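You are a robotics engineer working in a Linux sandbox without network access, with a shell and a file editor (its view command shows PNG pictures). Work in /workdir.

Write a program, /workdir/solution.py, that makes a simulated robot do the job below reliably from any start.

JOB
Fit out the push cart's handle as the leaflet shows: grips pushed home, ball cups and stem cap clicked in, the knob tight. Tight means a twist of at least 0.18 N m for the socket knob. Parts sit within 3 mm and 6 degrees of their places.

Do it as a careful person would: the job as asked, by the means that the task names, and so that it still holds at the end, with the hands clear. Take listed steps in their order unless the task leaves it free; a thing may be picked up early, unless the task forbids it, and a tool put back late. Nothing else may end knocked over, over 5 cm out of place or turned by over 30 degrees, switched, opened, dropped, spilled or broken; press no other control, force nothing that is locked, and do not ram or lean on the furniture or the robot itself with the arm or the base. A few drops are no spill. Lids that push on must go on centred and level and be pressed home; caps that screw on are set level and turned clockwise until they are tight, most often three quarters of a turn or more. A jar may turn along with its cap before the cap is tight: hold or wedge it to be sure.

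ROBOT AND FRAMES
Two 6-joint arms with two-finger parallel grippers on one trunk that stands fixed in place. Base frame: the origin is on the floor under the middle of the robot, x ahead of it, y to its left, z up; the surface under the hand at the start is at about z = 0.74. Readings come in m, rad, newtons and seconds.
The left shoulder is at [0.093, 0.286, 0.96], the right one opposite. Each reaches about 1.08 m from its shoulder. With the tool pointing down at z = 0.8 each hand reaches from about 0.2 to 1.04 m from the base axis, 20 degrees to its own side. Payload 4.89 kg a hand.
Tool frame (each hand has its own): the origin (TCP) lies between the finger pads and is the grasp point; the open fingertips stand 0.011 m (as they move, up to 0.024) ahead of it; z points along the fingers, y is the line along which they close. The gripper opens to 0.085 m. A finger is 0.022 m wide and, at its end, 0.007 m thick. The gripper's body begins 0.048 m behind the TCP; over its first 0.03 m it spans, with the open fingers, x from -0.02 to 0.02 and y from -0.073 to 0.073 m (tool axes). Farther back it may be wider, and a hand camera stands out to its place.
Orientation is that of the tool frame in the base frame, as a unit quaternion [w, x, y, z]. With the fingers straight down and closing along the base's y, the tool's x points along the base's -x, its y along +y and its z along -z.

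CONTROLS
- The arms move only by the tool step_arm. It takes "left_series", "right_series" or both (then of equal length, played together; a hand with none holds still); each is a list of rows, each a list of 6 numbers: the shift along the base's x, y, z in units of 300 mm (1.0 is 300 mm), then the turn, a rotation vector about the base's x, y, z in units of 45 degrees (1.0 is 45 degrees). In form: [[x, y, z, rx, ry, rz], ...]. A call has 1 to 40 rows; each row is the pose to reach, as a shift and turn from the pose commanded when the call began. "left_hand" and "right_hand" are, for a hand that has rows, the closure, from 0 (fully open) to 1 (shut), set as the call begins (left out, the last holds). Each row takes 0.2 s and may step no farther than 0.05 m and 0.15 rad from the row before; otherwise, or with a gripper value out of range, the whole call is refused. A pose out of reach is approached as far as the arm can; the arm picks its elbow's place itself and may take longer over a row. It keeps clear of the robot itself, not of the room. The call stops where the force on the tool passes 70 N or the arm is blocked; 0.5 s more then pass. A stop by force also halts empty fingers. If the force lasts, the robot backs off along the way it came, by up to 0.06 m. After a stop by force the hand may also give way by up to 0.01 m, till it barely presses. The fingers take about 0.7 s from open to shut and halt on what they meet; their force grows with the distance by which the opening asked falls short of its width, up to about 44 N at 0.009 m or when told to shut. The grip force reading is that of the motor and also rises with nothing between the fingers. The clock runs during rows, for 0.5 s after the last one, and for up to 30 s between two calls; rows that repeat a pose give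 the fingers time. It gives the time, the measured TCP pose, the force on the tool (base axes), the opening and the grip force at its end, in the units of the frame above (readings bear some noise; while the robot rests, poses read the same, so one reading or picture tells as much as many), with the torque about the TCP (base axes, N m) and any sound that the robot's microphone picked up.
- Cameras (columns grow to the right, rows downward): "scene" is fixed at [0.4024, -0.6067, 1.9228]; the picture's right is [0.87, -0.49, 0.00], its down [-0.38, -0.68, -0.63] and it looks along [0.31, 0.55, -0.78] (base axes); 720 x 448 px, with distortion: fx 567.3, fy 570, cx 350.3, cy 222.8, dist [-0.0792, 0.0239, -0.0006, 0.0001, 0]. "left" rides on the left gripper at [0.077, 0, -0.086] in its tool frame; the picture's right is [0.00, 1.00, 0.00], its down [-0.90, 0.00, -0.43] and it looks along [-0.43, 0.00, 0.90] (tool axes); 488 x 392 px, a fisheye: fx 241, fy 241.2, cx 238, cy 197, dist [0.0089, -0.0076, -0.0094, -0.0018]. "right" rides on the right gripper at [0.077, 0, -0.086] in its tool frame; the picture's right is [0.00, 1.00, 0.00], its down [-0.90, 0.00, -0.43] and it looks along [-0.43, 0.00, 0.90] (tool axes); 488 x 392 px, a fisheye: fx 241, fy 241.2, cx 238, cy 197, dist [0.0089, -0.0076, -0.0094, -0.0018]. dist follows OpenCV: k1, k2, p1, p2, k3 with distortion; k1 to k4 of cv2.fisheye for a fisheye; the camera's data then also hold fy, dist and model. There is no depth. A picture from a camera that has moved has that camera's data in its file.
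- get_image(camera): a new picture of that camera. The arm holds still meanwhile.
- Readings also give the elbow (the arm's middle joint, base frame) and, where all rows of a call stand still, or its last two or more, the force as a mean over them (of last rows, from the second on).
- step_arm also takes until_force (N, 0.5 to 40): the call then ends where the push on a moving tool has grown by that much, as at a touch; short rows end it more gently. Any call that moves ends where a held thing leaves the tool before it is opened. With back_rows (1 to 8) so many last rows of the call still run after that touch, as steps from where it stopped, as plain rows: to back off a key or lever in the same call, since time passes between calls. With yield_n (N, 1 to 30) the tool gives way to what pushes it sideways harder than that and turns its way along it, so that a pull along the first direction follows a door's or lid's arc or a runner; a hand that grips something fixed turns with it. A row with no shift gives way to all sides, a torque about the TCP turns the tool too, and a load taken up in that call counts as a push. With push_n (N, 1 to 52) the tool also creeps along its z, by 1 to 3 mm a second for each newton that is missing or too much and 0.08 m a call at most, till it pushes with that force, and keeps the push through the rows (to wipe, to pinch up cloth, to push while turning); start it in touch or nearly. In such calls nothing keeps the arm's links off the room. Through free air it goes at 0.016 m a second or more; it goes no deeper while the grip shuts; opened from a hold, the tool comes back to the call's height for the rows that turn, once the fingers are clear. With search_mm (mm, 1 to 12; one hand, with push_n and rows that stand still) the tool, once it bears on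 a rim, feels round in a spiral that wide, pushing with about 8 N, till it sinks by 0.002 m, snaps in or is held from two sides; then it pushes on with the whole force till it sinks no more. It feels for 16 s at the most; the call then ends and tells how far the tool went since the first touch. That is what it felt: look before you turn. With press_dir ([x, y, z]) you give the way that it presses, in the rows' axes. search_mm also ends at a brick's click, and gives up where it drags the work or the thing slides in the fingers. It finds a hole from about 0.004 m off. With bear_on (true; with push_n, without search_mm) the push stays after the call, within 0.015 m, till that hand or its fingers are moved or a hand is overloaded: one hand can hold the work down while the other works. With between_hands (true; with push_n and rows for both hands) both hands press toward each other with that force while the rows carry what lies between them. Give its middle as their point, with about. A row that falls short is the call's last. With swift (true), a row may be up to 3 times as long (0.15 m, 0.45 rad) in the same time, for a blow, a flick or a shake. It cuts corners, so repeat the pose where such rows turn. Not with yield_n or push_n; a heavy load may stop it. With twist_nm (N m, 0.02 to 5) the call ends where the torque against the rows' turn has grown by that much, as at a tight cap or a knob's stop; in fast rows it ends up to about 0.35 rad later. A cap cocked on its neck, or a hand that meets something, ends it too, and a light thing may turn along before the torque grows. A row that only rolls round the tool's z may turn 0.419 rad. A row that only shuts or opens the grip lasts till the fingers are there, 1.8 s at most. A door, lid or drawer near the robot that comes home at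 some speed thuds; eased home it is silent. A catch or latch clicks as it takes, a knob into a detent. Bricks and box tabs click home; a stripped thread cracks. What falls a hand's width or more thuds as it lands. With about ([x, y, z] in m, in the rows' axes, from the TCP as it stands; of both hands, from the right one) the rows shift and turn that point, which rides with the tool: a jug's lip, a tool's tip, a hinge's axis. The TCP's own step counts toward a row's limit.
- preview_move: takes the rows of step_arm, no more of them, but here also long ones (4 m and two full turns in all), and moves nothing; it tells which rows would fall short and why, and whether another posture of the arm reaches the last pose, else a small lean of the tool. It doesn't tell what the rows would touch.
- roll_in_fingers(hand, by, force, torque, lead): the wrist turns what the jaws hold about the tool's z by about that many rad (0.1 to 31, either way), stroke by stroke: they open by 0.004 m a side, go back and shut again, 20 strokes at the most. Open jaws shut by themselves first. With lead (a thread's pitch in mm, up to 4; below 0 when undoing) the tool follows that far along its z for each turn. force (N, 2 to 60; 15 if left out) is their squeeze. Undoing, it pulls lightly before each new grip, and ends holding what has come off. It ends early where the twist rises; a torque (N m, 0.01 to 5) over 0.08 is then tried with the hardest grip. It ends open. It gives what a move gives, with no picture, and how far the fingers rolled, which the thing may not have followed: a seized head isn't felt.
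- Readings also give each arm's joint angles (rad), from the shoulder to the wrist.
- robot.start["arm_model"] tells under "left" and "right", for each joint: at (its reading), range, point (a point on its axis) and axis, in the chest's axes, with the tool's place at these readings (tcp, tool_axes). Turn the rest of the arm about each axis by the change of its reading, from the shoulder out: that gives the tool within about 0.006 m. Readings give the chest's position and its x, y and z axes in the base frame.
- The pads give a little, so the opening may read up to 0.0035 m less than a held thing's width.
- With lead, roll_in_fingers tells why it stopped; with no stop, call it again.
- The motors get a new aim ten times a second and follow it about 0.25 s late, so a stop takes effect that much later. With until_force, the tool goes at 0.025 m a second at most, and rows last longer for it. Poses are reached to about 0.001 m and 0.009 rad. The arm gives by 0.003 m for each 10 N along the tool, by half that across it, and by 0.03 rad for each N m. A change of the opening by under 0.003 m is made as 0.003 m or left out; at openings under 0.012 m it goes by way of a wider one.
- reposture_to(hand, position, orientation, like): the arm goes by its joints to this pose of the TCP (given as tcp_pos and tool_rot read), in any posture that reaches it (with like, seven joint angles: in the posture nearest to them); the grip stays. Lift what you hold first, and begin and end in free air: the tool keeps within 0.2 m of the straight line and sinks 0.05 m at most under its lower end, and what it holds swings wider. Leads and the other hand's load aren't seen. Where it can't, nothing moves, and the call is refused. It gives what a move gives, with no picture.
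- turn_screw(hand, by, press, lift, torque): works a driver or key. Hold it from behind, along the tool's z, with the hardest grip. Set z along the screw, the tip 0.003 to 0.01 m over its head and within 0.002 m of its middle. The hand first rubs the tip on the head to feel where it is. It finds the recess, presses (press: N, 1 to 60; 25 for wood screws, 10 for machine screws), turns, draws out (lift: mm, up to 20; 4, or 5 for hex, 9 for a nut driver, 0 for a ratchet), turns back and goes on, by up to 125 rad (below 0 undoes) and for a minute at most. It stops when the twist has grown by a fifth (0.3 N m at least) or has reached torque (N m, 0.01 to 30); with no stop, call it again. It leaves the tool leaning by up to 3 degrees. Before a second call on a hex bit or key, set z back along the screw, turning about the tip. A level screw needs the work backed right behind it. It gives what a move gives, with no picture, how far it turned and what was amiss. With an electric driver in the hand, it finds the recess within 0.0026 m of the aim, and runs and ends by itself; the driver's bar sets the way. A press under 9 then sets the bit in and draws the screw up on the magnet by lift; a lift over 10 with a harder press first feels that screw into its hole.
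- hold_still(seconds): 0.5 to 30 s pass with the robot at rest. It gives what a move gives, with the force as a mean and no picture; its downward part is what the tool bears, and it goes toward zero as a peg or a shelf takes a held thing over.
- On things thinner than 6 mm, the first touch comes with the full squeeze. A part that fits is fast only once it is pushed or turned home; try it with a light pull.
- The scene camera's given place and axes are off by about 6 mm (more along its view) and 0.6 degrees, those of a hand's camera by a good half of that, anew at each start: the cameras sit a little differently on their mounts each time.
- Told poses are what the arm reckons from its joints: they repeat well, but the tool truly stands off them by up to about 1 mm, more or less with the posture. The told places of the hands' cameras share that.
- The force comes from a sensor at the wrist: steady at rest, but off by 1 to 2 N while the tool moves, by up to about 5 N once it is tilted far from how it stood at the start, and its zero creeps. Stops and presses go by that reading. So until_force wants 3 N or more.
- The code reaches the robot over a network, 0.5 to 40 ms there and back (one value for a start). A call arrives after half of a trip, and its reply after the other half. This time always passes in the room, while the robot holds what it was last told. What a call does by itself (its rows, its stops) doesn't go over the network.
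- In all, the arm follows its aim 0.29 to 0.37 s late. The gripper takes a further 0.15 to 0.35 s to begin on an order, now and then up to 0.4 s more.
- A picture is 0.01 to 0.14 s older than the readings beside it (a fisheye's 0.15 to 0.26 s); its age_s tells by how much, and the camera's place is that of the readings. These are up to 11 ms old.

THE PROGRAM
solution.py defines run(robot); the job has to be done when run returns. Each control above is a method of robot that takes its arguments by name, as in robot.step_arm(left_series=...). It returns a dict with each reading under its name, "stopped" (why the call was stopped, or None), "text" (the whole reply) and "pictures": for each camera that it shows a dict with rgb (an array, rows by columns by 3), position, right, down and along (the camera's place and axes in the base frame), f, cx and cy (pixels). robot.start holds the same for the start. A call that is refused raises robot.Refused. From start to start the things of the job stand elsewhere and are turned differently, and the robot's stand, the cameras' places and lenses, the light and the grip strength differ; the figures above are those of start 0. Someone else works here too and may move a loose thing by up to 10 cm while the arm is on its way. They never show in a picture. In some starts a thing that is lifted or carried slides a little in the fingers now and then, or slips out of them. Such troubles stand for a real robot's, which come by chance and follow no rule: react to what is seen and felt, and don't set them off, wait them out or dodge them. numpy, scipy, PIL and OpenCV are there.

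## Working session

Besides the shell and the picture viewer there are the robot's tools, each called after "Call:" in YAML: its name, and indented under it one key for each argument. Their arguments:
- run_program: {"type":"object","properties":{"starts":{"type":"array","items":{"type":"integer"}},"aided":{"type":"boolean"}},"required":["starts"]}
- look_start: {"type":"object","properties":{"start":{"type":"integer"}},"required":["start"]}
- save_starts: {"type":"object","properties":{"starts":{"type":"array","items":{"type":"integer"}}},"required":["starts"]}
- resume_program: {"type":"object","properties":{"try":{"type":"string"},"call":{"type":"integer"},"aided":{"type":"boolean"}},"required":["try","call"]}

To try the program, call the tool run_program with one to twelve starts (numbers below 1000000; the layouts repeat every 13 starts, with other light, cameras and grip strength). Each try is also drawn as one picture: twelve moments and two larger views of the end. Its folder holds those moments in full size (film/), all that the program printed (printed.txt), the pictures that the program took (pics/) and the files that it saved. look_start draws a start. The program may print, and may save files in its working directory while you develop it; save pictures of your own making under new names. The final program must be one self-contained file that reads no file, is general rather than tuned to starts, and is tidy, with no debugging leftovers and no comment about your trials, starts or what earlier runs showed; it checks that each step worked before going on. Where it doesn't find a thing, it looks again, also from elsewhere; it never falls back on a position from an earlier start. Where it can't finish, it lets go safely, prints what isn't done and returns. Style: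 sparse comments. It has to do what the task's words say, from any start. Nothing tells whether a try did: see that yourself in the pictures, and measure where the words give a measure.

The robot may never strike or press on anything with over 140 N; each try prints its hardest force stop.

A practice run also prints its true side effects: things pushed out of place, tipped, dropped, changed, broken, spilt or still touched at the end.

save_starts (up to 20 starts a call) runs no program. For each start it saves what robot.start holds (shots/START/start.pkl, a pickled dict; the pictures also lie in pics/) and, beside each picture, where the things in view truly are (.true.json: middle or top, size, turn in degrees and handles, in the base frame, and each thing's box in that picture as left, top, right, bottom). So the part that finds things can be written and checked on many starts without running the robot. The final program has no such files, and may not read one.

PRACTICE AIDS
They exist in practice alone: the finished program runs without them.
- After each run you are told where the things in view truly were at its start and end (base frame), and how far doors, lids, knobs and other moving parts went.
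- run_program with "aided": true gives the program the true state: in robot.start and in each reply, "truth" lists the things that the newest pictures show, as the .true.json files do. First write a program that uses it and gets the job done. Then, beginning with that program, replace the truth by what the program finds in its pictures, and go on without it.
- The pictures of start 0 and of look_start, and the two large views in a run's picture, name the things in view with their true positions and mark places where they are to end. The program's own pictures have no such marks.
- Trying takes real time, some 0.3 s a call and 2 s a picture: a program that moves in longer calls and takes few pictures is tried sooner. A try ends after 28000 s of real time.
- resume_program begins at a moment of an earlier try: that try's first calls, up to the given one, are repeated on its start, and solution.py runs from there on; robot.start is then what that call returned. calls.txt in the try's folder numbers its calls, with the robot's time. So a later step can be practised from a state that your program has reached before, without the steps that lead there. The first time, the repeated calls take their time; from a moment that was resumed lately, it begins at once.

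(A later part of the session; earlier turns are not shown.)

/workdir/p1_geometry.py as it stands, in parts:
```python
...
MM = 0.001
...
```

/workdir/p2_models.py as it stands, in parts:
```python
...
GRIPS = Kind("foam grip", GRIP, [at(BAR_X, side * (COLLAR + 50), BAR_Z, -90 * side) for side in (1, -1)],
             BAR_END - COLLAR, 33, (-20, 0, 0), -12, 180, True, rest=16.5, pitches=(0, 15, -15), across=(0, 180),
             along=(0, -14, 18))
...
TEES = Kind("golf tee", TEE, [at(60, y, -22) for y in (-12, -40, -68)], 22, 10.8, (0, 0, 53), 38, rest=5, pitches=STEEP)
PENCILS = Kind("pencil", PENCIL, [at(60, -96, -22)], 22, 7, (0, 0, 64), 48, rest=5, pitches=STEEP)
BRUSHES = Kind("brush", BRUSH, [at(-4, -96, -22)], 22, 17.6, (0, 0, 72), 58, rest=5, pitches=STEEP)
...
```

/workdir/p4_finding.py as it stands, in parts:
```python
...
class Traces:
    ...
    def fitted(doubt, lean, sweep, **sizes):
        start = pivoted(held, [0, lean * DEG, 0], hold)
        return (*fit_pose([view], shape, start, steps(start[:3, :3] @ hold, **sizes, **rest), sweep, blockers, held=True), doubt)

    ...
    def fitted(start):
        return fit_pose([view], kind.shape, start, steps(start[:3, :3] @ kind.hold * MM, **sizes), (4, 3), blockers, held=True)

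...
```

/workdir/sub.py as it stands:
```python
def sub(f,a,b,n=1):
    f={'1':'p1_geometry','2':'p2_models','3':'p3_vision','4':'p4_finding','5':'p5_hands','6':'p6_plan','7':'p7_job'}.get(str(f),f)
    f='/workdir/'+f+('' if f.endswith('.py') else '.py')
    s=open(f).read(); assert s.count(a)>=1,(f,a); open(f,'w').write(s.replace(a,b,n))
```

```bash
cd /workdir && cat p5_hands.py && cat hooks.py && cat build.py && cat t68.py && cat sub.py && cat g2.sh
```

```text
# ---------------------------------------------------------------- the arms

DOWN = np.diag([-1.0, 1.0, -1.0])
OPEN = 0.085
GIVE = 0.6 * MM          # per newton


class Trouble(Exception):
    """A step did not go as planned."""


class DeadEnd(Exception):
    """Trying again will not help."""


def pointing(yaw, pitch=0.0):
    """Tool axes with the fingers down, closing across the heading yaw and swung toward it by pitch."""
    return turn(yaw * UP) @ turn([0, -pitch, 0]) @ DOWN


@dataclass
class Posture:
    bearing: float           # of the arm's plane
    stretch: float           # from the shoulder to the wrist
    roll: float
    fold: float              # 1 where the wrist's axes line up
    joints: np.ndarray       # points in the wrist's housings


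class Hand:
    def __init__(self, rig, side):
        self.rig, self.side = rig, side
        self.sign = 1 if side == "left" else -1
        self.base = np.array(rig.reply["chest position"]) + rig.reply["arm_model"][side]["point"][0]
        self.home = frame([0.62, 0.42 * self.sign + 0.04, 1.0], pointing(0))
        self.eye = Eye()
        self.bias = np.zeros(6)
        self.part = self.held = None

    def reading(self, name):
        return np.array(self.rig.reply[f"{self.side}_{name}"], float)

    @property
    def told(self):
        return frame(self.reading("tcp_pos"), Rotation.from_quat(np.roll(self.reading("tool_rot"), -1)).as_matrix())

    @property
    def tool(self):
        return nudged(self.told, self.bias)

    @property
    def width(self):
        return float(self.reading("gripper_width"))

    def look(self):
        reply = self.rig.call("get_image", camera=self.side)
        view = View(reply["pictures"][self.side], self.eye, self.width)
        self.bias = between(self.told, view.tool)
        if self.eye.cast is None:
            view.learn_cast()
        return view

    def posture(self, pose):
        wrist = pose[:3, 3] - 0.242 * pose[:3, 2] - self.base
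        bearing = np.arctan2(wrist[1], wrist[0]) + self.sign * np.arcsin(0.134 / max(norm(wrist[:2]), 0.134))
        side = heading(bearing + np.pi / 2)
        link = unit(np.cross(pose[:3, 2], side))
        joints = wrist + np.array([0 * link, -0.1 * link] + [self.sign * out * side - 0.1 * link for out in (0.067, 0.134)])
        roll = np.arctan2(-pose[:3, 0] @ np.cross(link, pose[:3, 2]), -pose[:3, 0] @ link)
        return Posture(bearing, norm(joints[-1]), roll, abs(pose[:3, 2] @ side), self.base + joints)

    def reaches(self, pose):
        posture = self.posture(pose)
        return 0.25 < posture.stretch < 0.803 and abs(posture.roll) < 2.8 and posture.fold < 0.9

    def _spread(self, pose):
        """A pose as position, lean from straight down, and yaw counted the way that the wrist can turn."""
        lean = swing(-UP, pose[:3, 2])
        posture = self.posture(pose)
        wound = posture.bearing + posture.roll
        return np.r_[pose[:3, 3], lean, wound + wrap(yaw_of(turn(-lean) @ pose[:3, :3] @ DOWN) - wound)]

    def line(self, start, end, stride):
        """Poses from start, which is left out, to end."""
        a, b = self._spread(start), self._spread(end)
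        count = int(max(norm(b[:3] - a[:3]) / stride, (norm(b[3:6] - a[3:6]) + abs(b[6] - a[6])) / 0.135)) + 1
        return [frame(row[:3], turn(row[3:6]) @ pointing(row[6])) for row in np.linspace(a, b, count + 1)[1:]]

    def order(self, poses, opening=None, start=None):
        start = self.tool if start is None else start
        rows = [(between(start, pose) / np.repeat([0.3, np.pi / 4], 3)).tolist() for pose in poses]
        order = {f"{self.side}_series": rows}
        if opening is not None:
            order[f"{self.side}_hand"] = float(np.clip(1 - opening / OPEN, 0, 1))
        return order

    def play(self, poses, opening=None, start=None, **options):
        """Runs through the poses, a row each; returns why the arm was stopped, if it was.
        Rows count from the last aim; where the tool is held away from that, give it as start."""
        start = self.tool if start is None else start
        while poses:
            count = min([40, len(poses)] + [k for k, pose in enumerate(poses) if norm(between(start, pose)[3:]) > 2.6])
            stopped = self.rig.call("step_arm", **self.order(poses[:count], opening, start), **options)["stopped"]
            if stopped and "left the tool" in stopped:
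                raise Trouble("the part left the fingers")
            if stopped:
                return stopped
            start, poses = poses[count - 1], poses[count:]
        return None

    def move(self, *goals, opening=None, stride=0.04, rest=0):
        """Goes through free air by way of the goals."""
        poses, last = [], self.tool
        for goal in goals:
            if norm(between(last, goal)) > 1e-5:
                poses += poses[-1:] + self.line(last, goal, stride)
            last = goal
        self.follow((poses or [last]) + [last] * rest, opening)

    def follow(self, poses, opening=None):
        stopped = self.play(poses, opening)
        miss = between(self.tool, poses[-1])
        if stopped or norm(miss[:3]) > 0.015 or norm(miss[3:]) > 0.1:
            raise Trouble(f"the {self.side} arm did not arrive: {stopped or 'it fell short'}")

    def settle(self, goal):
        """Takes out what is left of the error after a move."""
        for _ in range(2):
            if norm(between(self.tool, goal)[:3]) > 0.5 * MM:
                self.move(goal)

    def feel(self, goal, force, stride=5 * MM):
        """Goes to the goal, or until it touches; returns whether it did touch."""
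        return bool(self.play(self.line(self.tool, goal, stride), until_force=force))

    def push(self, way, force, far=0.0):
        """Pushes until the force is met, at most far and as much as the arm gives; returns whether it was met."""
        return self.feel(shifted(self.tool, way * (far + (force + 4) * GIVE)), force, 3 * MM)

    def search(self, way, radius_mm):
        self.play([self.tool] * 2, push_n=10, press_dir=way.tolist(), search_mm=radius_mm)
        self.push(way, 4, 5 * MM)

    def jaws(self, opening):
        self.play([self.tool], opening)

    def grips(self, kind):
        """Whether the opening is that of a part; foam gives, and a fallen part may be held where it is slimmer."""
        least = {GRIPS: 20, TEES: 2, BRUSHES: 9, TUBES: 27, CAPS: 11, CUPS: 19, KNOBS: 19}.get(kind, kind.width - 2.8)
        return least < self.width / MM < kind.width + 2.8


class Rig:
    def __init__(self, robot):
        self.robot, self.reply = robot, robot.start
        self.hands = [Hand(self, "left"), Hand(self, "right")]
        self.snaps = 0

    def call(self, name, **arguments):
        try:
            self.reply = {**self.reply, **getattr(self.robot, name)(**arguments)}
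        except self.robot.Refused as refusal:
            raise Trouble(f"{name} was refused: {refusal}") from refusal
        self.snaps += any(line.startswith("heard") and "snap" in line for line in self.reply["text"].splitlines())
        return self.reply

    def move_both(self, goals):
        lines = [hand.line(hand.tool, goal, 0.04) for hand, goal in zip(self.hands, goals)]
        count = max(map(len, lines)) + 2
        lines = [[hand.tool] + line + line[-1:] * (count - len(line)) for hand, line in zip(self.hands, lines)]
        for k in range(0, count, 20):
            orders = [hand.order(line[k + 1:k + 21], OPEN, line[k]) for hand, line in zip(self.hands, lines)]
            if self.call("step_arm", **orders[0], **orders[1])["stopped"]:
                raise Trouble(f"the arms were stopped: {self.reply['stopped']}")


# ---- development hooks
import pickle, time, os, traceback
np.set_printoptions(precision=2,suppress=True,linewidth=170)
_n=[0]; _LOG=open('log.txt','w',buffering=1); _VIEWS=[]; _NOTES=[]
def _p(*a): print(*a,file=_LOG)
def log(*a): _p('   >',*[np.round(x,4).tolist() if isinstance(x,np.ndarray) and abs(x).max()<2 and x.size==3 else x for x in a])
_call=Rig.call
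_KNOWN=('tcp_pos','tool_rot','ft_force','wrist_torque','gripper_width','finger_force','joint angles','elbow','chest','time_s','joints allow','mean force')
def _logged(self,name,**a):
    r=_call(self,name,**a); _n[0]+=1
    if name=='get_image':
        _p(_n[0],'look',a['camera'])
        _VIEWS.append(dict(r['pictures'][a['camera']],cam=a['camera'],tag=str(_n[0]),w=r[a['camera']+'_gripper_width'],truth=r.get('truth')))
        return r
    h='left' if 'left_series' in a or a.get('hand')=='left' else 'right'
    o={k:(np.round(v,2).tolist() if not isinstance(v,str) else v) for k,v in a.items() if 'series' not in k and k!='press_dir'}
    _p(_n[0],h[0],len(a.get(h+'_series',[])),str(o or '').replace("'",""),'t',r['time_s'],r[h+'_tcp_pos'],'F',r[h+'_ft_force'],'M',r[h+'_wrist_torque'],'w',r[h+'_gripper_width'],r[h+'_finger_force'])
    for l in r['text'].split('\n'):
        if not any(x in l.split(':')[0] for x in _KNOWN): _p('   |',l.replace("the force on the tool changed by as much as was asked; the commanded pose now lies on the row's line, as far along as the tool got",'touch').replace('; the commanded pose is now the measured one','')[:200])
    return r
Rig.call=_logged
def _true(kind,at):
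    c=[t for t in (_VIEWS[-1]['truth'] or []) if kind.name.split()[-1] in t['name']] if _VIEWS else []
    return min(c,key=lambda t:norm(np.array(t['centre'])-at)) if c else None
def note(what,hand,part=None):
    part=part or hand.part; k=part.kind
    _NOTES.append(dict(what=what,n=_n[0],kind=k.name,side=hand.side,tool=hand.tool,held=None if hand.held is None else hand.held.copy(),pose=part.pose.copy(),w=hand.width))
    if what=='aim':
        m=carry(hand.tool@hand.held,k.shape.middle); t=_true(k,m)
        if t and norm(t['centre']-m)<.04: log('TRUE slide',np.round((np.array(t['centre'])-m)@hand.tool[:3,:3]*1e3),'tilt',t['tilt'],'pitch',round(np.degrees(np.arccos(-hand.tool[2,2]))))
    if what=='refound':
        t=_true(k,part.middle); log('refound',k.name,part.middle,round(np.degrees(np.arccos(np.clip(part.pose[2,2],-1,1)))),'TRUE',t and (t['centre'],t['tilt']))
    if what=='done' and _VIEWS[-1]['truth']:
        t=_true(k,carry(part.pose,k.shape.middle))
        if t: log('TRUE',t['centre'],t['yaw'],t['tilt'])
def keep(part,place,known,count):
    t=_true(part.kind,place); K={id(k.shape):k.name for k in STEPS}; K.update({id(CONSOLE):'CONSOLE',id(BOARD):'BOARD',id(STUDS):'STUDS'})
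    _NOTES.append(dict(what='inspected',n=_n[0],kind=part.kind.name,place=place,views=[int(v['tag']) for v in _VIEWS[-count:]] if count else [],truth=t,
        known=[(K.get(id(s)) or [s.points[i]/MM for i in s.pieces],p.copy()) for s,p in known]))
    return 'TRUE',t and (t['centre'],t['tilt'])
def show(v,items,tag,k=2):
    im=cv2.resize(np.ascontiguousarray(v.rgb[:,:,::-1]),None,fx=k,fy=k,interpolation=cv2.INTER_CUBIC)
    im=(255*(np.clip(im,0,255)/255)**.7).astype(np.uint8)
    for shape,pose in items:
        L=Outline(v,shape,pose,spacing=3)
        for q,o in zip(L.pixels,L.outer):
            q=((q+.5)*k-.5).round().astype(int); im[q[1]:q[1]+2,q[0]:q[0]+2]=(255,0,255) if o else (0,255,255)
    cv2.imwrite(f'd{_n[0]:03d}_{tag}.jpg',im[::-1,::-1])
def _dump(job):
    st=dict(parts=[(p.kind.name,p.pose,p.seated) for p in job.parts if not p.lost],fixtures=[([s.points[i]/MM for i in s.pieces],p) for s,p in job.fixtures],
        console=[job.console[h] for h in job.hands],eyes=[(h.eye.seat,h.eye.cast,h.bias,h.base) for h in job.hands],corner=job.corner,n=_n[0])
    pickle.dump(st,open(f'state{_n[0]:03d}.pkl','wb'))
    _save()
def _save():
    for v in _VIEWS: v['rgb']=np.asarray(v['rgb'],np.uint8)
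    pickle.dump(_VIEWS,open('views.pkl','wb')); pickle.dump(_NOTES,open('notes.pkl','wb'))
def pitches(part,plan): return [round(np.degrees(np.arcsin(T[2,0]))) for T in (part.pose@plan.spin@plan.grasp,plan.goal@plan.grasp)]
def restore(Job,robot,st,job=None):
    job=job or Job(robot); K={k.name:k for k in STEPS}
    job.parts=[Part(K[p[0]],p[1],seated=p[2]) for p in st['parts']]; job.fixtures=[(Shape(a,[],'mixed' if a[0][:,2].max()>200 else None),p) for a,p in st['fixtures']]; job.corner=st['corner']
    for h,c,e in zip(job.hands,st['console'],st['eyes']): job.console[h]=c; h.eye.seat,h.eye.cast,h.bias,h.base=e
    return job
_persist=Job.persist; _gave=[]; _withdraw=Job.withdraw
def _persisted(job,step,*a):
    if step.__name__=='survey' and RESUME is not None:
        st=pickle.loads(RESUME); _n[0]=st['n']; restore(Job,None,st,job); return
    if step.__name__=='free_hemmed':
        _dump(job); _p('STATE',_n[0],'survey')
        if any(p.seated for p in job.parts) or ONLY: return
    if a:
        kind,seat=a; g=job.console[job.hands[0]]@seat
        if ONLY and not any(kind.name.endswith(o) for o in ONLY): return
        if any(p.kind is kind and p.seated and norm(p.pose[:2,3]-g[:2,3])<.012 for p in job.parts): return
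        _dump(job); _p('STATE',_n[0],kind.name)
    try: _persist(job,step,*a)
    except DeadEnd as e:
        log('GAVE UP',e)
        _gave.append(str(e))
        if not DROPS or _gave.count(str(e))>2: raise
Job.persist=_persisted
def _withdrawn(job): _withdraw(job); _dump(job); _p('END',_n[0])
Job.withdraw=_withdrawn
_seat=Job.seat; _dropped=set(); _rng=[None]
def _seat_or_drop(job,part,plan):
    hand=plan.hand
    if DROPS and part not in _dropped and _rng[0].random()<DROPS:
        _dropped.add(part); g=_rng[0]
        goal=shifted(plan.goal,way_out(part.kind,plan.goal)*(part.kind.entry+12)*MM)@inv(hand.held)
        L=low_route(hand,goal,job.things(hand,[part]),job.corner[0]); k=int(g.uniform(0,.85)*len(L))
        if k: hand.follow(L[:k])
        try: hand.play(L[k:k+5],(part.kind.width+(40 if part.kind is HOLDERS else 16))*MM)
        except Trouble: pass
        log('DROPPED',part.kind.name,carry(hand.tool@hand.held,part.kind.shape.middle),k,len(L))
        part.pose,part.lost,hand.part=hand.tool@hand.held,True,None
        hand.move(*raised(hand.tool,60))
        raise Trouble('test drop')
    _seat(job,part,plan)
Job.seat=_seat_or_drop
_confirm=Job.confirm
def _confirmed(job,hand,part,goal):
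    _confirm(job,hand,part,goal)
    if ALWAYS:
        pose=job.inspect(part,carry(goal,part.kind.shape.middle),[goal])[0]; log('CHECK',part.kind.name,None if pose is None else (in_place(part.kind,pose,goal),between(goal,pose)*1e3))
Job.confirm=_confirmed
_run=run
def run(robot):
    if 'arm_model' not in robot.start: robot.start['arm_model']={s:{'point':[[.06,y,0]]} for s,y in (('left',.42),('right',-.42))}
    _rng[0]=np.random.default_rng(int(abs(robot.start['left_tcp_pos'][0]*1e4+robot.start['right_tcp_pos'][1]*1e4))+SEED)
    try: _run(robot)
    except Exception:
        _p(traceback.format_exc()); _save(); raise
import sys,re
# usage: build.py final | build.py [only=a,b] [state=path] [drops=0.5] [tilt=15] [seed=0]
read=lambda f:open(f'/workdir/{f}.py').read()
src=''.join(map(read,('p1_geometry','p2_models','p3_vision','p4_finding','p5_hands','p6_plan','p7_job')))
o=dict(a.split('=') for a in sys.argv[1:] if '=' in a)
if 'final' in sys.argv: src=re.sub(r'(?m)^ *\[?(log|show|note)\(.*\n','',src)
else:
    src+=read('hooks')+f"ONLY={o['only'].split(',') if 'only' in o else []!r}\nRESUME={open(o['state'],'rb').read() if 'state' in o else None!r}\n"
    src+=f"DROPS={o.get('drops',0)}\nALWAYS={o.get('always',0)}\nSEED={o.get('seed',0)}\n"
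compile(src,'solution.py','exec')
open('/workdir/solution.py','w').write(src)
# replay of the first aim after each grasp, old against new
__name__='x'
exec(open('dev.py').read()); exec(open('old/refit_old.py').read())
K={k.name:k for k in STEPS}; tot=0
for d in sorted(sum((glob.glob(f'runs/{a}*') for a in sys.argv[1:]),[])):
    r=R(d[5:].replace('start','')); prior=None
    for n in r.notes:
        if n['what']=='grasped': prior=n['held']
        if n['what']=='aim' and prior is not None:
            v=r.view(n['n']); k=K[n['kind']]; P=v.tool@prior
            th=r.things(n['n'],n['side'],lambda q,p:q==k.name and norm(p[:3,3]-n['pose'][:3,3])<.01)
            over=tilt_of(P)<20 and P[2,3]>.79 and P[0,3]<.88 and -.02<P[1,3]<.1
            p,s=refit_peg(v,k,prior,th,False) if k in PEGS and over else refit_held(v,k,prior,th); tot+=1
            o=n['held']; dd=carry(p,[[0,0,0],k.shape.middle])-carry(o,[[0,0,0],k.shape.middle])
            if norm(dd,axis=1).max()>.0013:
                m=carry(v.tool@p,k.shape.middle); t=min(r.truth(n['n'],k.name.split()[-1]) or [None],key=lambda t:0 if t is None else norm(t['centre']-m))
                e=lambda q:((t['centre']-carry(v.tool@q,k.shape.middle))@v.tool[:3,:3]*1e3).round() if t and norm(t['centre']-m)<.03 else None
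                print(d[5:].replace('start','')+':'+str(n['n']),k.name,round(s,2),'foot',(dd[0]*1e3).round(1),'err old',e(o),'new',e(p),'tilt',t and t['tilt'],round(tilt_of(v.tool@o)),round(tilt_of(v.tool@p)),flush=True)
            prior=None
print(tot)
def sub(f,a,b,n=1):
    f={'1':'p1_geometry','2':'p2_models','3':'p3_vision','4':'p4_finding','5':'p5_hands','6':'p6_plan','7':'p7_job'}.get(str(f),f)
    f='/workdir/'+f+('' if f.endswith('.py') else '.py')
    s=open(f).read(); assert s.count(a)>=1,(f,a); open(f,'w').write(s.replace(a,b,n))
#!/bin/bash
# compact digest
for d in runs/$1_start${2:-*}; do echo "### $d $(grep -c . $d/log.txt) $(tail -1 $d/printed.txt | cut -c1-90)"; grep -E "TROUBLE|GAVE|aside|inspected|DROPPED|crack|Traceback|Error|drawing" $d/log.txt | grep -v "test drop" | python3 -c "
import sys,re
out=[]
for l in sys.stdin:
    l=l.strip(' >|\n'); l=re.sub(r'(\d\.\d\d\d)\d',r'\1',l).replace('0.','.').replace(', ',',')
    for a,b in (('===== ',''),('golf ',''),('umbrella ',''),('ball cup','cup'),('stem ',''),('foam ',''),('drink ',''),('TROUBLE the','!'),('DROPPED','\n D'),('there is no way to get at the','no way')): l=l.replace(a,b)
    m=re.match(r'inspected (\w+) \[.*?\] \d (None|\(\[.*?\],\d+\)) \(.TRUE.,(.*)\)',l)
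    if m:
        g,t=eval(m[2]),eval(m[3]); ok=g and t and sum((a-b)**2 for a,b in zip(g[0],t[0]))<.004**2
        l='i:-' if not g else f'i:{g[0]}{g[1]}'.replace('0.','.').replace(' ','')+('' if ok else f' T{t}'.replace('0.','.').replace(', ',','))
    l=re.sub(r'^aside (\w+) (\w)\w+ (\S+) \[.*?\] ',r'aside \1 \2 \3 ',l); l=re.sub(r'(D \w+) \[.*',r'\1',l); l=re.sub('drawing out.*','draw',l)
    out.append(l)
print('; '.join(out))"; done
```

```bash
cd /workdir && cat p2_models.py && cat dev.py
```

```text
# ---------------------------------------------------------------- the gripper

def finger_joints(opening):
    """In mm, in the tool's y and z: the pad's face and tip, and the joints of one finger's links."""
    face = opening / MM / 2
    knuckle = np.array([face + 7.5, -77.5 + np.sqrt(57.5 ** 2 - (face - 5.7) ** 2)])
    swing = np.arcsin(37 / 57.5) - np.arcsin((face - 5.7) / 57.5)
    crank = np.array([30.6, -83.5]) + 31.8 * np.array([np.cos(swing - 0.13), np.sin(swing - 0.13)])
    return face, knuckle[1] + 44.5, knuckle, knuckle + [18, -6.5], crank


def finger_shape(opening):
    face, tip, knuckle, heel, crank = finger_joints(opening)

    def link(half_width, *joints):
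        return np.array([[x, y + 6.5 * np.cos(a), z + 6.5 * np.sin(a)] for x in (-half_width, half_width)
                         for y, z in joints for a in np.arange(8) * np.pi / 4])

    side = [slab(-11, 11, face, face + 7.5, tip - 37.5, tip),
            slab(-7.5, 7.5, face + 7, face + 14, tip - 42, tip - 10),
            link(13.5, knuckle, heel), link(19.5, (13.2, -77.5), knuckle), link(13.5, heel, crank),
            link(13.5, crank, (30.6, -83.5))]
    return Shape(side + [points * [1, -1, 1] for points in side] + [slab(-37, 37, -37, 37, -150, -65, 25)])


@lru_cache(maxsize=None)
def hand_points(opening_mm):
    """The surface of the gripper, its camera and the wrist."""
    fingers = finger_shape(opening_mm * MM)
    fine, coarse = fingers.skin(3.5 * MM), fingers.skin(7 * MM)
    bulk = Shape([slab(30, 100, -24, 24, -135, -72), rod(45, -300, -140)]).skin(12 * MM)
    return np.vstack([fine[fine[:, 2] > -20 * MM], coarse[coarse[:, 2] <= -20 * MM], bulk])


# ---------------------------------------------------------------- the console
# Its frame: the middle cup hole on its top face; x away from the bar, y along the bar.

BENCH = 0.74
DECK = BENCH + 50 * MM
BAR_X, BAR_Z, BAR_END, COLLAR = -56, 3.6, 158.2, 56


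def along_bar(points):
    return points[:, [0, 2, 1]] + [BAR_X, 0, BAR_Z]


CONSOLE = Shape(
    [slab(-26, 86, -110, 110, -26, 0, 11.5), slab(20.2, 72, -206.2, -90, -26, 0, 11.5),
     slab(28.2, 63.8, 100, 130.3, -26, 0, 3), slab(-74, -26, -23, 23, -14.4, 20.2, 3, 1.5),
     along_bar(rod(11, -BAR_END, BAR_END, 1.5)), along_bar(rod(15.7, COLLAR - 4, COLLAR)),
     along_bar(rod(15.7, -COLLAR, 4 - COLLAR))],
    [circle(12.7, 0, 0, y) for y in (-60, 0, 60)] + [circle(2.75, 0, 60, y) for y in (-12, -40, -68)]
    + [circle(6.7, 0, -4, -96), circle(4, 0, 60, -96), oblong(35.6, 78.2, 9.7, 100.4, 0),
       oblong(35.5, 56.6, 115.7, 126.8, 0)], "grey")


# ---------------------------------------------------------------- the parts

def star(radius, z):
    angle = np.arange(60) * np.pi / 30
    spoke = radius + 1.7 * np.sin(5 * angle)
    return np.c_[spoke * np.cos(angle), spoke * np.sin(angle), np.full(60, z)]


def sleeve(squash=1.0):
    size = np.array([1, squash, 1])
    return Shape([rod(16.7, -50, 50, 1.7)[:, [2, 0, 1]] * size],
                 [circle(11.5, 50)[:, [2, 0, 1]] * size, circle(11.5, -50)[::-1, [2, 0, 1]] * size], "dark")


GRIP = sleeve()
CAP = Shape([rod(13.7, 0, 14.1, 0.8)], [circle(12.9, 14.4), circle(13.7, 0)[::-1], circle(5, 0)[::-1]], "red")
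CUP = Shape([rod(20, 9.8, 22.4, 1), rod(12, 0, 11, 0.8)], [circle(15, 22.4), circle(11.5, 0)[::-1]], "green")
BALL = Shape([sphere(21.4)], [], "white")
LID = Shape([slab(-49, 49, -25, 25, 6.3, 10, 3), slab(-45, 45, -21, 21, 0, 7), slab(-20, 20, -5, 5, 9, 24, 1)],
            [oblong(-49, 49, -25, 25, 10, 3), oblong(-19.8, 19.8, -4.7, 4.7, 23.8)], "blue")
TEE = Shape([lathe((0.8, 0), (2.1, 6), (2.1, 45)), lathe((2.1, 44), (5.4, 53), (5.4, 54))], [], "orange", 2)
PENCIL = Shape([rod(3.2, 0, 74), lathe((3.2, 73.5), (0.5, 88))], [], "yellow")
BRUSH = Shape([rod(5.8, 0, 52), rod(5.8, 51, 69), rod(8.7, 68, 77), rod(8.1, 76, 96)], [], "blue")
HOLDER = Shape([rod(38, 0, 55.8, 0.6), slab(36, 53, -9.8, 9.8, 48, 55.8), slab(43, 53, -9.8, 9.8, 26, 50)],
               [circle(35.3, 55.8)], "dark")
HOOK = Shape([slab(37, 53, -9.7, 9.7, 53, 56)], [], "grey")
SOCKET = Shape([np.vstack([rod(14.1, 0, 12, 0.6), rod(20.9, 0, 12, 0.6, 54)]), rod(20.9, 0, 35, 0.3, 54)],
               [circle(15.35, 35, 54), circle(4.3, 12), circle(3.4, 12, 22)], "red")
KNOB = Shape([np.vstack([star(15.1, 11), star(15.1, 20.1), star(12.9, 22.4)]), rod(10.1, 0, 12)],
             [star(15.3, 20.3), circle(9.8, 0)[::-1]], "dark")
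TUBE = Shape([rod(14.85, 0, 100, 1), rod(17.7, 96, 110.6, 1.3)], [circle(12.9, 110.7)], "dark")
BOARD = Shape([slab(-78, 92, -97, 97, -50, -40), slab(-22, 82, -60, 60, -41, -25)], [], "grey")
BENCHTOP = Shape([slab(0, 580, 0, 1100, -50, 0)])
SUNK = Shape([rod(30, 0, 19)])
SPECK = Shape([sphere(10, 60)])
STUDS = Shape([rod(4.5, 20, 30, x=-54), rod(3.5, 0, 21, x=46, y=-130), rod(3, 0, 10, x=46, y=-152)], [], "grey")


def at(x, y, z, yaw=0):
    return frame(np.array([x, y, z]) * MM, yaw=yaw * DEG)


@dataclass(eq=False)
class Kind:
    """A sort of part. Lengths are in mm, angles in degrees; heights count from the part's origin."""
    name: str
    shape: Shape
    seats: list
    entry: float             # its way from the mouth of its seat to home
    width: float             # what the jaws close on
    hold: tuple              # the middle of that
    tip: float               # the lowest that the fingertips may come
    period: float = 0        # the turn after which it looks the same; 0 if it is round
    keyed: bool = False      # whether it has to be turned one way in its seat
    rest: float = 0          # its height over the bench as it is laid out
    pitches: tuple = (0, 15, 30)
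    across: tuple = (0,)     # the ways that the hand may head
    around: tuple = (0,)     # turns of the whole grasp about the part's axis
    along: tuple = (0,)      # shifts of the whole grasp along the part's x


STEEP = (0, 15, 25, 35, 45)
GRIPS = Kind("foam grip", GRIP, [at(BAR_X, side * (COLLAR + 50), BAR_Z, -90 * side) for side in (1, -1)],
             BAR_END - COLLAR, 33, (-20, 0, 0), -12, 180, True, rest=16.5, pitches=(0, 15, -15), across=(0, 180),
             along=(0, -14, 18))
CAPS = Kind("stem cap", CAP, [at(-54, 0, 20.2)], 9.6, 28, (0, 0, 9), 2.5)
CUPS = Kind("ball cup", CUP, [at(0, y, -10) for y in (-60, 0, 60)], 10, 39.5, (0, 0, 18), 12)
BALLS = Kind("golf ball", BALL, [at(0, y, 27.3) for y in (0, -60, 60)], 6, 42.7, (0, 0, 0), -11, rest=30, pitches=STEEP)
LIDS = Kind("lid", LID, [at(57, 55, -6.5, 90)], 6.5, 10, (0, 0, 19), 12, 180, True, across=(0, 180))
TEES = Kind("golf tee", TEE, [at(60, y, -22) for y in (-12, -40, -68)], 22, 10.8, (0, 0, 53), 38, rest=5, pitches=STEEP)
PENCILS = Kind("pencil", PENCIL, [at(60, -96, -22)], 22, 7, (0, 0, 64), 48, rest=5, pitches=STEEP)
BRUSHES = Kind("brush", BRUSH, [at(-4, -96, -22)], 22, 17.6, (0, 0, 72), 58, rest=5, pitches=STEEP)
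HOLDERS = Kind("drink holder", HOLDER, [at(46, 169.2, -48, -90)], 22, 4.4, (0, -36, 46), 34, 360, True,
               pitches=(0, 15), across=(0, 180), around=(0, 180, 40, 140, -45, -135, -90))
SOCKETS = Kind("umbrella socket", SOCKET, [at(46, -130, 0, -90)], 21, 42, (54, 0, 26), 14, 360, True,
               pitches=(0, 15), across=tuple(range(0, 360, 30)))
KNOBS = Kind("knob", KNOB, [at(46, -130, 13)], 8, 31.6, (0, 1.2, 17), 9, 72, across=(0, 180))
TUBES = Kind("umbrella tube", TUBE, [at(46, -184, 12)], 24, 35.6, (0, 0, 103), 88)
STEPS = [GRIPS, CAPS, CUPS, BALLS, LIDS, TEES, PENCILS, BRUSHES, HOLDERS, SOCKETS, KNOBS, TUBES]
PEGS = (TEES, PENCILS, BRUSHES)
RACKED = PEGS + (BALLS,)
SQUAT = (CAPS, CUPS, SOCKETS, KNOBS)
import pickle,json,sys,time
for f in ('p1_geometry','p2_models','p3_vision','p4_finding','p5_hands','p6_plan','p7_job'): exec(compile(open(f'/workdir/{f}.py').read(),f,'exec'))
np.set_printoptions(precision=4,suppress=True,linewidth=190)
def load(run,eyes=None):
    eyes=eyes or {'left':Eye(),'right':Eye()}
    out=[]
    for p in pickle.load(open(f'/workdir/runs/{run}/views.pkl','rb')):
        if p['cam']=='scene': out.append(None); continue
        v=View(p,eyes[p['cam']],p.get('w',0.0852)); v.p=p; v.hand=p['cam']; v.tag=p['tag']; out.append(v)
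    return out,eyes
def draw(v,items=(),box=None,k=3,gam=0.6,flip=True,pad=25,size=None):
    im=cv2.resize(np.ascontiguousarray(v.rgb[:,:,::-1]),None,fx=k,fy=k,interpolation=cv2.INTER_CUBIC)
    im=(255*(np.clip(im,0,255)/255)**gam).astype(np.uint8); allp=[]
    for shape,pose in items:
        L=Outline(v,shape,pose,spacing=max(1.5,7/k)); allp.append(L.pixels)
        for q,o in zip(L.pixels,L.outer):
            q=((q+.5)*k-.5).round().astype(int); im[q[1]:q[1]+2,q[0]:q[0]+2]=(255,0,255) if o else (0,255,255)
    if size is not None:
        c=np.vstack(allp); c=(c.min(0)+c.max(0))/2 if len(c) else np.array([244,196]); c=np.clip(c,np.array(size)/2,[488,392]-np.array(size)/2); a=(c-np.array(size)/2).astype(int); box=(*a,*(a+size))
    if box is not None: im=im[int(box[1]*k):int(box[1]*k)+int((box[3]-box[1])*k),int(box[0]*k):int(box[0]*k)+int((box[2]-box[0])*k)]
    return np.ascontiguousarray(im[::-1,::-1]) if flip else im
def sheet(ims,n,name='v/a.png'):
    H=max(i.shape[0] for i in ims); W=max(i.shape[1] for i in ims)
    ims=[np.pad(i,((0,H-i.shape[0]),(0,W-i.shape[1]),(0,0))) for i in ims]
    ims+=[ims[0]*0]*(-len(ims)%n)
    cv2.imwrite('/workdir/'+name,np.vstack([np.hstack(ims[i:i+n]) for i in range(0,len(ims),n)]))
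def fitdims(groups,make,d0,windows=(4,3,2,1.5,1.2),prior=1.0):
    """groups: list of (views,pose,freedom,held); make(**dims)->(pieces,rims)"""
    names=list(d0); x0=np.r_[[d0[k] for k in names],np.zeros(sum(len(g[2]) for g in groups))]; x=x0.copy(); nd=len(names)
    def poses(x):
        o=nd; P=[]
        for g in groups:
            n=len(g[2]); P.append(nudged(g[1],x[o:o+n]@np.array(g[2]).reshape(n,6))); o+=n
        return P
    def pts(x):
        a,b=make(**dict(zip(names,x[:nd]))); return np.vstack(list(a)+list(b))*MM
    for w in windows:
        sh=Shape(*make(**dict(zip(names,x[:nd])))); L=[]
        for gi,(g,P) in enumerate(zip(groups,poses(x))):
            for v in g[0]:
                l=Outline(v,sh,v.tool@P if g[3] else P)
                if len(l.pixels)>3: l.scan(np.ceil(w)); L.append((gi,l,*l.snap(np.zeros(len(l.pixels)),w)))
        def res(x):
            p=pts(x); P=poses(x)
            return np.r_[np.concatenate([(l.offsets(carry(l.view.tool@P[gi] if groups[gi][3] else P[gi],p))-t)*np.sqrt(wt) for gi,l,t,wt in L]),(x-x0)*prior*0.3]
        x=least_squares(res,x,loss='soft_l1',f_scale=max(.3,w/5),diff_step=None,max_nfev=8,x_scale=1.0).x
    r=res(x); print({k:round(float(a),2) for k,a in zip(names,x)},'med',np.median(abs(r[r!=0])).round(2))
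    return Shape(*make(**dict(zip(names,x[:nd])))),poses(x)
import glob
class R:
    def __init__(s,run):
        s.run=run=run.replace('_','_start'); s.dir=f'/workdir/runs/{run}'
        s.states=[pickle.load(open(f,'rb')) for f in sorted(glob.glob(s.dir+'/state*.pkl'))]
        st=s.states[0]; s.eyes={'left':Eye(),'right':Eye()}
        for e,d in zip(s.eyes.values(),st['eyes']): e.seat,e.cast=d[:2]
        s.raw={int(p['tag']):p for p in pickle.load(open(s.dir+'/views.pkl','rb'))}
        s.notes=pickle.load(open(s.dir+'/notes.pkl','rb')); s.console=dict(zip(('left','right'),st['console'])); s._v={}
    def view(s,n):
        if n not in s._v:
            p=s.raw[n]; v=View(p,s.eyes[p['cam']],p['w']); v.p=p; v.hand=p['cam']; v.tag=n; s._v[n]=v
        return s._v[n]
    def survey(s): return [s.view(n) for n in s.raw if n<=23]
    def state(s,n): return [t for t in s.states if t['n']<=max(n,s.states[0]['n'])][-1]
    def things(s,n,side='left',skip=None):
        st=s.state(n); K={k.name:k for k in STEPS}
        return [(sh,s.console[side]) for sh in (CONSOLE,BOARD,STUDS)]+[(Shape(a),p) for a,p in st['fixtures']]+[(K[k].shape,p) for k,p,_ in st['parts'] if skip is None or not skip(k,p)]
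    def truth(s,n,name): return [t for t in s.raw[n]['truth'] or [] if name in t['name']]
```

```bash
cd /workdir; grep -h "TRUE slide" -B1 runs/02[01]*/log.txt | head -5; cat slides.py; timeout 100 python3 slides.py 2>&1 | tail -50
```

```text
   > held [-0.21 -0.13  0.01  0.74 -1.86 -0.  ] 0.78
   > TRUE slide [-0.0, 1.0, 0.0] tilt 1 pitch 17
--
   > held [-0.17  0.08 -0.05 -0.04 -0.35 -0.35] 0.79
   > TRUE slide [-1.0, 0.0, 0.0] tilt 1 pitch 0
import re,glob,sys,numpy as np
np.set_printoptions(precision=1,suppress=True)
def vec(l): return np.array(l[l.index('[')+1:l.index(']')].replace(',',' ').split(),float)
tot=0
for d in sorted(sum([glob.glob(f'/workdir/runs/{r}_start*') for r in sys.argv[1:]],[])):
    L=open(d+'/log.txt').read().split('\n'); kind=None; held=None;n=None
    for l in L:
        m=re.match(r'^(\d+) ',l)
        if m: n=m.group(1)
        if '=====' in l: kind=l.split('=====')[1][:16]
        if l.startswith('   > held'): held=l[10:]; tot+=1
        if 'TRUE slide' in l:
            v=vec(l); h=vec(held); sup=float(held.split(']')[1])
            if abs(v).max()>1.5 or abs(h[:3]).max()>1.6 or sup<0.55: print(d[14:],n,kind,'fit',h[:3],np.round(h[3:]/17.45),sup,'| true',v,l[l.index(']')+1:])
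        if 'left the tool' in l: print(d[14:],n,kind,'DROP')
print(tot)
0
```

```bash
cd /workdir && python3 - <<'E'
from sub import sub
sub(4,"fits.append(fitted(0.12, 0, (15, 2), z=1, y=0.5, x=0.2, ry=0.1))","fits.append(fitted(0.15 if kind is GRIPS else 0.12, 0, (15, 2), z=1, y=0.5, x=0.2, ry=0.1))")
sub(4,"(0.5 if felt else 1.5) * MM and support > 0.65","(0.5 if felt else 2.1) * MM and support > 0.65")
sub(4,"{TEES: 4, PENCILS: 2.5, BRUSHES: 0.5}","{TEES: 3.6, PENCILS: 2.5, BRUSHES: 0.5}")
sub(4,"abs(lean) / (120 if kind is TEES else 40)","abs(lean) / (90 if kind is TEES else 40)")
E
(time timeout 550 python3 t68.py 021 > o1.txt 2>&1 &  timeout 550 python3 t68.py 018 > o2.txt 2>&1; wait); cat o1.txt o2.txt
```

```text
021_35:62 umbrella socket 0.6 foot [0.3 0.4 6.4] err old [ 1. -0.  6.] new [ 0. -1. -0.] tilt 3 0 1
021_35:189 golf ball 0.83 foot [ 0.   0.1 -5.4] err old [ 1. -0. -5.] new [ 0. -1.  0.] tilt 0 0 0
021_35:230 golf tee 0.98 foot [ 4.6 -2.4 16.7] err old [ 9. -2.  8.] new [ 4. -1. -9.] tilt 6 0 3
021_35:276 golf tee 0.87 foot [ 0.1 -1.5 -0. ] err old [ 1. -1. -0.] new [ 1. -1. -0.] tilt 4 0 2
021_35:324 drink holder 0.91 foot [-1.4  0.3  0.5] err old [-1. -1.  0.] new [-0. -1. -0.] tilt 0 0 0
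021_36:225 lid 0.71 foot [0.1 0.2 5.9] err old [1. 1. 5.] new [ 1.  0. -1.] tilt 0 1 1
021_36:475 umbrella tube 0.86 foot [2.3 0.3 1.9] err old [ 3. -0.  3.] new [-0. -0.  1.] tilt 1 0 1
021_37:32 foam grip 0.92 foot [ 0.1  0.2 -2.1] err old [ 1.  0. -1.] new [ 1. -0.  2.] tilt 0 0 1
021_37:292 drink holder 0.91 foot [-1.5  0.3  0.5] err old [-1. -0.  1.] new [ 1. -1.  0.] tilt 0 0 0
021_38:169 golf ball 0.9 foot [ 0.   0.1 -3.6] err old [ 1.  1. -4.] new [ 1.  1. -0.] tilt 1 0 0
021_38:240 golf tee 0.85 foot [ 0.1 -1.9  0. ] err old [-0. -0. -0.] new [-0.  0. -0.] tilt 2 1 2
021_38:316 knob 0.76 foot [-4.7  0.3 -1.4] err old None new None tilt None 0 0
021_38:355 knob 0.79 foot [-0.1  1.4 -0. ] err old None new None tilt None 90 90
021_38:383 knob 0.74 foot [0.1 1.8 0. ] err old None new None tilt None 0 0
021_39:269 drink holder 0.83 foot [-1.8  0.2  0.4] err old [-0. -0.  0.] new [ 1. -0. -0.] tilt 0 0 0
021_40:169 golf ball 0.82 foot [ 0.1 -0.  -1.5] err old [ 1.  1. -2.] new [ 1.  1. -1.] tilt 0 0 0
021_40:297 drink holder 0.88 foot [-1.5  0.1  0.6] err old [-0.  1. -0.] new [ 1.  1. -1.] tilt 0 0 0
021_40:328 knob 0.82 foot [ 0.   0.5 -3.5] err old None new None tilt None 0 0
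021_41:32 drink holder 0.85 foot [-1.5 -0.1  0.4] err old [ 0.  0. -0.] new [ 2.  0. -0.] tilt 0 0 0
021_41:313 drink holder 0.86 foot [-1.7 -0.1  0.5] err old [ 0.  0. -1.] new [ 2.  0. -1.] tilt 0 0 0
021_43:161 golf ball 0.82 foot [ 0.1 -0.1 -4.4] err old [ 0.  1. -5.] new [ 0.  1. -0.] tilt 0 0 0
021_43:190 lid 0.78 foot [0.4 0.2 3.6] err old [2. 1. 5.] new [2. 1. 1.] tilt 1 0 1
021_44:149 golf ball 0.86 foot [-0.   0.2 -3.3] err old [-0.  0. -3.] new [-0.  0. -0.] tilt 1 1 1
021_45:129 golf ball 0.87 foot [ 0.1  0.1 -5.7] err old [ 0.  1. -6.] new [ 0.  1. -1.] tilt 1 0 0
021_45:284 drink holder 0.85 foot [-4.2  0.1 -0.9] err old [-1. -0. -2.] new [ 1. -0. -1.] tilt 5 1 5
021_46:63 foam grip 0.32 foot [-0.  -1.6 -0. ] err old None new None tilt 180 0 0
021_46:247 golf ball 0.88 foot [ 0.  -0.  -3.4] err old [-0. -0. -4.] new [-0.  0. -1.] tilt 0 0 0
247
018_23:32 drink holder 0.93 foot [-1.5  0.2  0. ] err old [-1.  0.  0.] new [0. 0. 0.] tilt 0 0 0
018_23:63 foam grip 0.91 foot [ 0.2  0.4 -2. ] err old [ 2. -1.  0.] new [ 1. -1.  2.] tilt 0 0 1
018_23:431 drink holder 0.88 foot [-1.5  0.5  0.1] err old [-1.  0.  0.] new [ 0. -0.  0.] tilt 0 0 0
018_23:615 umbrella tube 0.82 foot [ 2.3  0.2 -3.4] err old [ 3.  1. -2.] new [0. 1. 0.] tilt 2 0 1
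018_24:469 drink holder 0.93 foot [-1.3  0.1  0.6] err old [-1.  0.  0.] new [ 1. -0. -0.] tilt 0 0 0
018_25:124 foam grip 0.65 foot [ 0.  -0.8 -3.5] err old [ 1. -1.  0.] new [1. 0. 4.] tilt 30 0 0
018_25:164 stem cap 0.82 foot [-0.  -0.1 -1.6] err old [ 1. -1. -2.] new [ 1. -1.  0.] tilt 0 0 0
018_25:314 golf ball 0.82 foot [ 0.  -0.2 -4.3] err old [ 1. -2. -4.] new [ 1. -2.  0.] tilt 1 0 0
018_25:697 golf tee 0.84 foot [ 0.3 -1.3 -0. ] err old [ 4. -0. -1.] new [ 4.  1. -1.] tilt 3 0 0
018_25:788 golf tee 0.88 foot [ 2.3 -2.6  7.1] err old [ 5. -1. -1.] new [ 2.  1. -8.] tilt 8 0 1
018_25:910 golf tee 0.72 foot [-0.2  1.3 -0.2] err old [1. 1. 1.] new [1. 0. 1.] tilt 2 0 2
018_25:1047 drink holder 0.92 foot [-1.7  0.   0.1] err old [-1. -2. -0.] new [ 1. -2. -1.] tilt 0 0 0
018_25:1240 knob 0.57 foot [-0.2 -1.5 -0. ] err old None new None tilt None 0 0
018_26:32 foam grip 0.9 foot [ 0.3  0.8 -1. ] err old [ 1.  0. -1.] new [ 1. -0.  0.] tilt 1 1 1
018_26:341 pencil 0.73 foot [ 1.6 -0.7  6. ] err old [ 3. -0. -0.] new [ 1.  0. -6.] tilt 0 0 0
018_26:374 drink holder 0.91 foot [-2.2  0.7 -0.4] err old [-1. -0. -1.] new [ 0. -1. -0.] tilt 3 1 3
018_27:204 golf ball 0.74 foot [ 0.   0.1 -4.9] err old [ 1.  1. -6.] new [ 1.  0. -1.] tilt 0 0 0
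018_27:389 drink holder 0.85 foot [-3.6  0.  -0.2] err old [-0.  0. -2.] new [ 1.  0. -2.] tilt 5 1 5
018_28:45 foam grip 0.87 foot [-0.2 -0.1 -2.4] err old [ 2. -0.  0.] new [ 2. -0.  2.] tilt 1 0 2
018_28:404 drink holder 0.89 foot [-1.9  0.2 -0.4] err old [-2. -2.  0.] new [ 0. -2.  1.] tilt 0 0 0
018_29:241 golf ball 0.91 foot [ 2.2  0.2 -3. ] err old [ 2. -0. -2.] new [-0. -1.  1.] tilt 1 0 0
018_29:494 drink holder 0.93 foot [-0.7  0.5  2.7] err old [-2.  0.  2.] new [-0. -0. -0.] tilt 1 0 2
018_30:518 golf tee 0.9 foot [-0.1  1.4 -0.1] err old [-0.  1.  0.] new [0. 0. 0.] tilt 1 0 1
018_31:354 drink holder 0.88 foot [-3.9 -0.  -0.4] err old [-1. -2. -1.] new [ 2. -2. -0.] tilt 4 1 4
018_31:730 umbrella tube 0.69 foot [10.9  0.3  6. ] err old [11. -0.  7.] new [ 1. -0.  1.] tilt 0 0 0
018_32:166 ball cup 0.89 foot [ 0.   0.2 -1.2] err old None new None tilt 0 0 2
018_32:377 golf tee 0.94 foot [-2.7 -1.2 -3.2] err old [-2. -0. -2.] new [2. 0. 1.] tilt 2 0 2
018_33:45 foam grip 0.91 foot [ 0.1  0.2 -2. ] err old [ 1.  1. -1.] new [1. 0. 2.] tilt 0 0 1
018_33:489 brush 0.81 foot [5.2 0.3 5.8] err old [7. 1. 7.] new [1. 1. 1.] tilt 2 0 0
018_34:270 ball cup 0.78 foot [-4.3  0.2  8.5] err old None new None tilt 0 90 77
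018_34:397 golf tee 0.81 foot [ 0.1 -1.8  0. ] err old [-1. -2.  1.] new [-1. -1.  1.] tilt 3 0 2
018_34:503 drink holder 0.91 foot [-4.6  0.4 -1.1] err old [-2. -0. -1.] new [ 0. -1.  1.] tilt 5 1 5
254
real	0m42.768s
user	0m40.979s
sys	0m0.489s
```

```bash
cd /workdir && for d in runs/021_*; do awk '/=====/{k=$3" "$4} /first touch/{if(k~/tee|pencil|brush/) printf "%s:%s:%s ", substr(k,1,6),substr($4,1,1),$5} END{print ""}' $d/log.txt; done; grep -n -A14 "^230 look" runs/021_start35/log.txt | cut -c1-220; grep -n "def raised" -A4 p?_*.py;  grep -n "def shifted" -A4 p?_*.py; grep -n "def nudged" -A5 p?_*.py; grep -n "def between" -A5 p?_*.py
```

```text
golf t:T:13.12 golf t:F:-5.04 golf t:T:0.56 golf t:T:21.1 golf t:T:0.62 pencil:T:0.78 brush :T:0.92 
golf t:T:-0.26 golf t:T:0.04 golf t:T:20.76 golf t:T:0.35 pencil:T:-0.1 brush :T:0.56 
golf t:T:1.87 golf t:T:1.95 golf t:T:2.53 pencil:T:23.58 pencil:t:went brush :T:22.62 brush :t:went 
golf t:T:1.14 golf t:T:1.62 golf t:T:0.89 pencil:T:0.83 brush :T:1.64 
golf t:T:1.08 golf t:T:0.52 golf t:T:0.29 pencil:T:20.36 pencil:t:went brush :T:0.77 
golf t:T:1.12 golf t:T:1.19 golf t:T:21.34 golf t:T:0.83 pencil:T:21.98 pencil:t:went brush :T:0.96 
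golf t:T:-0.14 golf t:T:-0.62 golf t:T:20.58 golf t:T:0.04 pencil:T:-0.61 brush :T:19.32 brush :t:went 
golf t:T:1.14 golf t:T:1.09 golf t:T:0.86 pencil:T:22.94 pencil:t:went brush :T:1.31 
golf t:T:1.51 golf t:T:2.1 golf t:T:1.72 pencil:T:21.88 pencil:t:went brush :T:22.02 brush :t:went 
golf t:T:1.61 golf t:T:1.68 golf t:T:1.58 pencil:T:21.51 pencil:t:went brush :T:0.69 
golf t:T:1.89 golf t:T:2.14 golf t:T:2.04 pencil:T:23.41 pencil:t:went brush :T:2.55 
golf t:T:0.87 golf t:T:0.72 golf t:T:0.95 pencil:T:0.33 brush :T:1.05 
402:230 look right
403-   > held [ 0.11 -1.69 -0.02  4.8   2.06  0.  ] 0.38
404-   > TRUE slide [ 9. -2.  8.] tilt 6 pitch 16
405-   > console [-0.11  0.09 -0.12  0.    0.    0.  ] 0.78
406-231 r 3  t 467.7 [0.8657, 0.0791, 0.8634] F [-0.1, 0.1, 13.2] M [-0.19, 0.14, -0.02] w 0.01 30.1
407-232 r 1  t 468.6 [0.8652, 0.0791, 0.8611] F [-0.5, 0.6, 20.2] M [-0.08, 0.24, -0.02] w 0.01 29.2
408-233 r 1  t 469.4 [0.8656, 0.0788, 0.8553] F [-1.7, 0.4, 20.3] M [-0.11, 0.15, -0.03] w 0.01 29.8
409-234 r 5 {until_force: 3} t 471.0 [0.8651, 0.0788, 0.8497] F [-2.2, -0.2, 21.1] M [-0.06, 0.23, -0.01] w 0.0096 29.3
410-235 r 5 {until_force: 4} t 472.2 [0.8651, 0.0786, 0.8442] F [0.4, -0.9, 0.9] M [0.1, 0.06, -0.01] w 0.0096 29.9
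411-   | stopped in row 4 (right hand): touch
412-   > first touch True 13.12 [  0.32   0.05 -13.15   0.58  -8.15   5.8 ]
413-236 r 2  t 473.3 [0.8644, 0.0778, 0.8523] F [0.4, -0.9, 0.3] M [0.11, 0.05, 0.02] w 0.0096 30.0
414-237 r 4  t 474.7 [0.8662, 0.079, 0.8646] F [0.5, -0.8, 0.7] M [0.08, 0.07, 0.0] w 0.0096 29.9
415-238 look right
416-   > held [ 0.05 -1.32  0.    4.74  0.83  0.  ] 0.36
p6_plan.py:71:def raised(pose, *heights):
p6_plan.py-72-    return [shifted(pose, height * MM * UP) for height in heights]
p6_plan.py-73-
p6_plan.py-74-
p6_plan.py-75-def spins(period):
p1_geometry.py:38:def shifted(pose, shift):
p1_geometry.py-39-    return frame(pose[:3, 3] + shift, pose[:3, :3])
p1_geometry.py-40-
p1_geometry.py-41-
p1_geometry.py-42-def nudged(pose, step):
p1_geometry.py:42:def nudged(pose, step):
p1_geometry.py-43-    """The pose shifted by step[:3] and turned about its own origin by step[3:]."""
p1_geometry.py-44-    return frame(pose[:3, 3] + step[:3], turn(step[3:]) @ pose[:3, :3])
p1_geometry.py-45-
p1_geometry.py-46-
p1_geometry.py-47-def pivoted(pose, vector, point):
p1_geometry.py:53:def between(start, end):
p1_geometry.py-54-    """The step that nudges start into end."""
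p1_geometry.py-55-    return np.r_[end[:3, 3] - start[:3, 3], Rotation.from_matrix(end[:3, :3] @ start[:3, :3].T).as_rotvec()]
p1_geometry.py-56-
p1_geometry.py-57-
p1_geometry.py-58-def swing(source, target):
```

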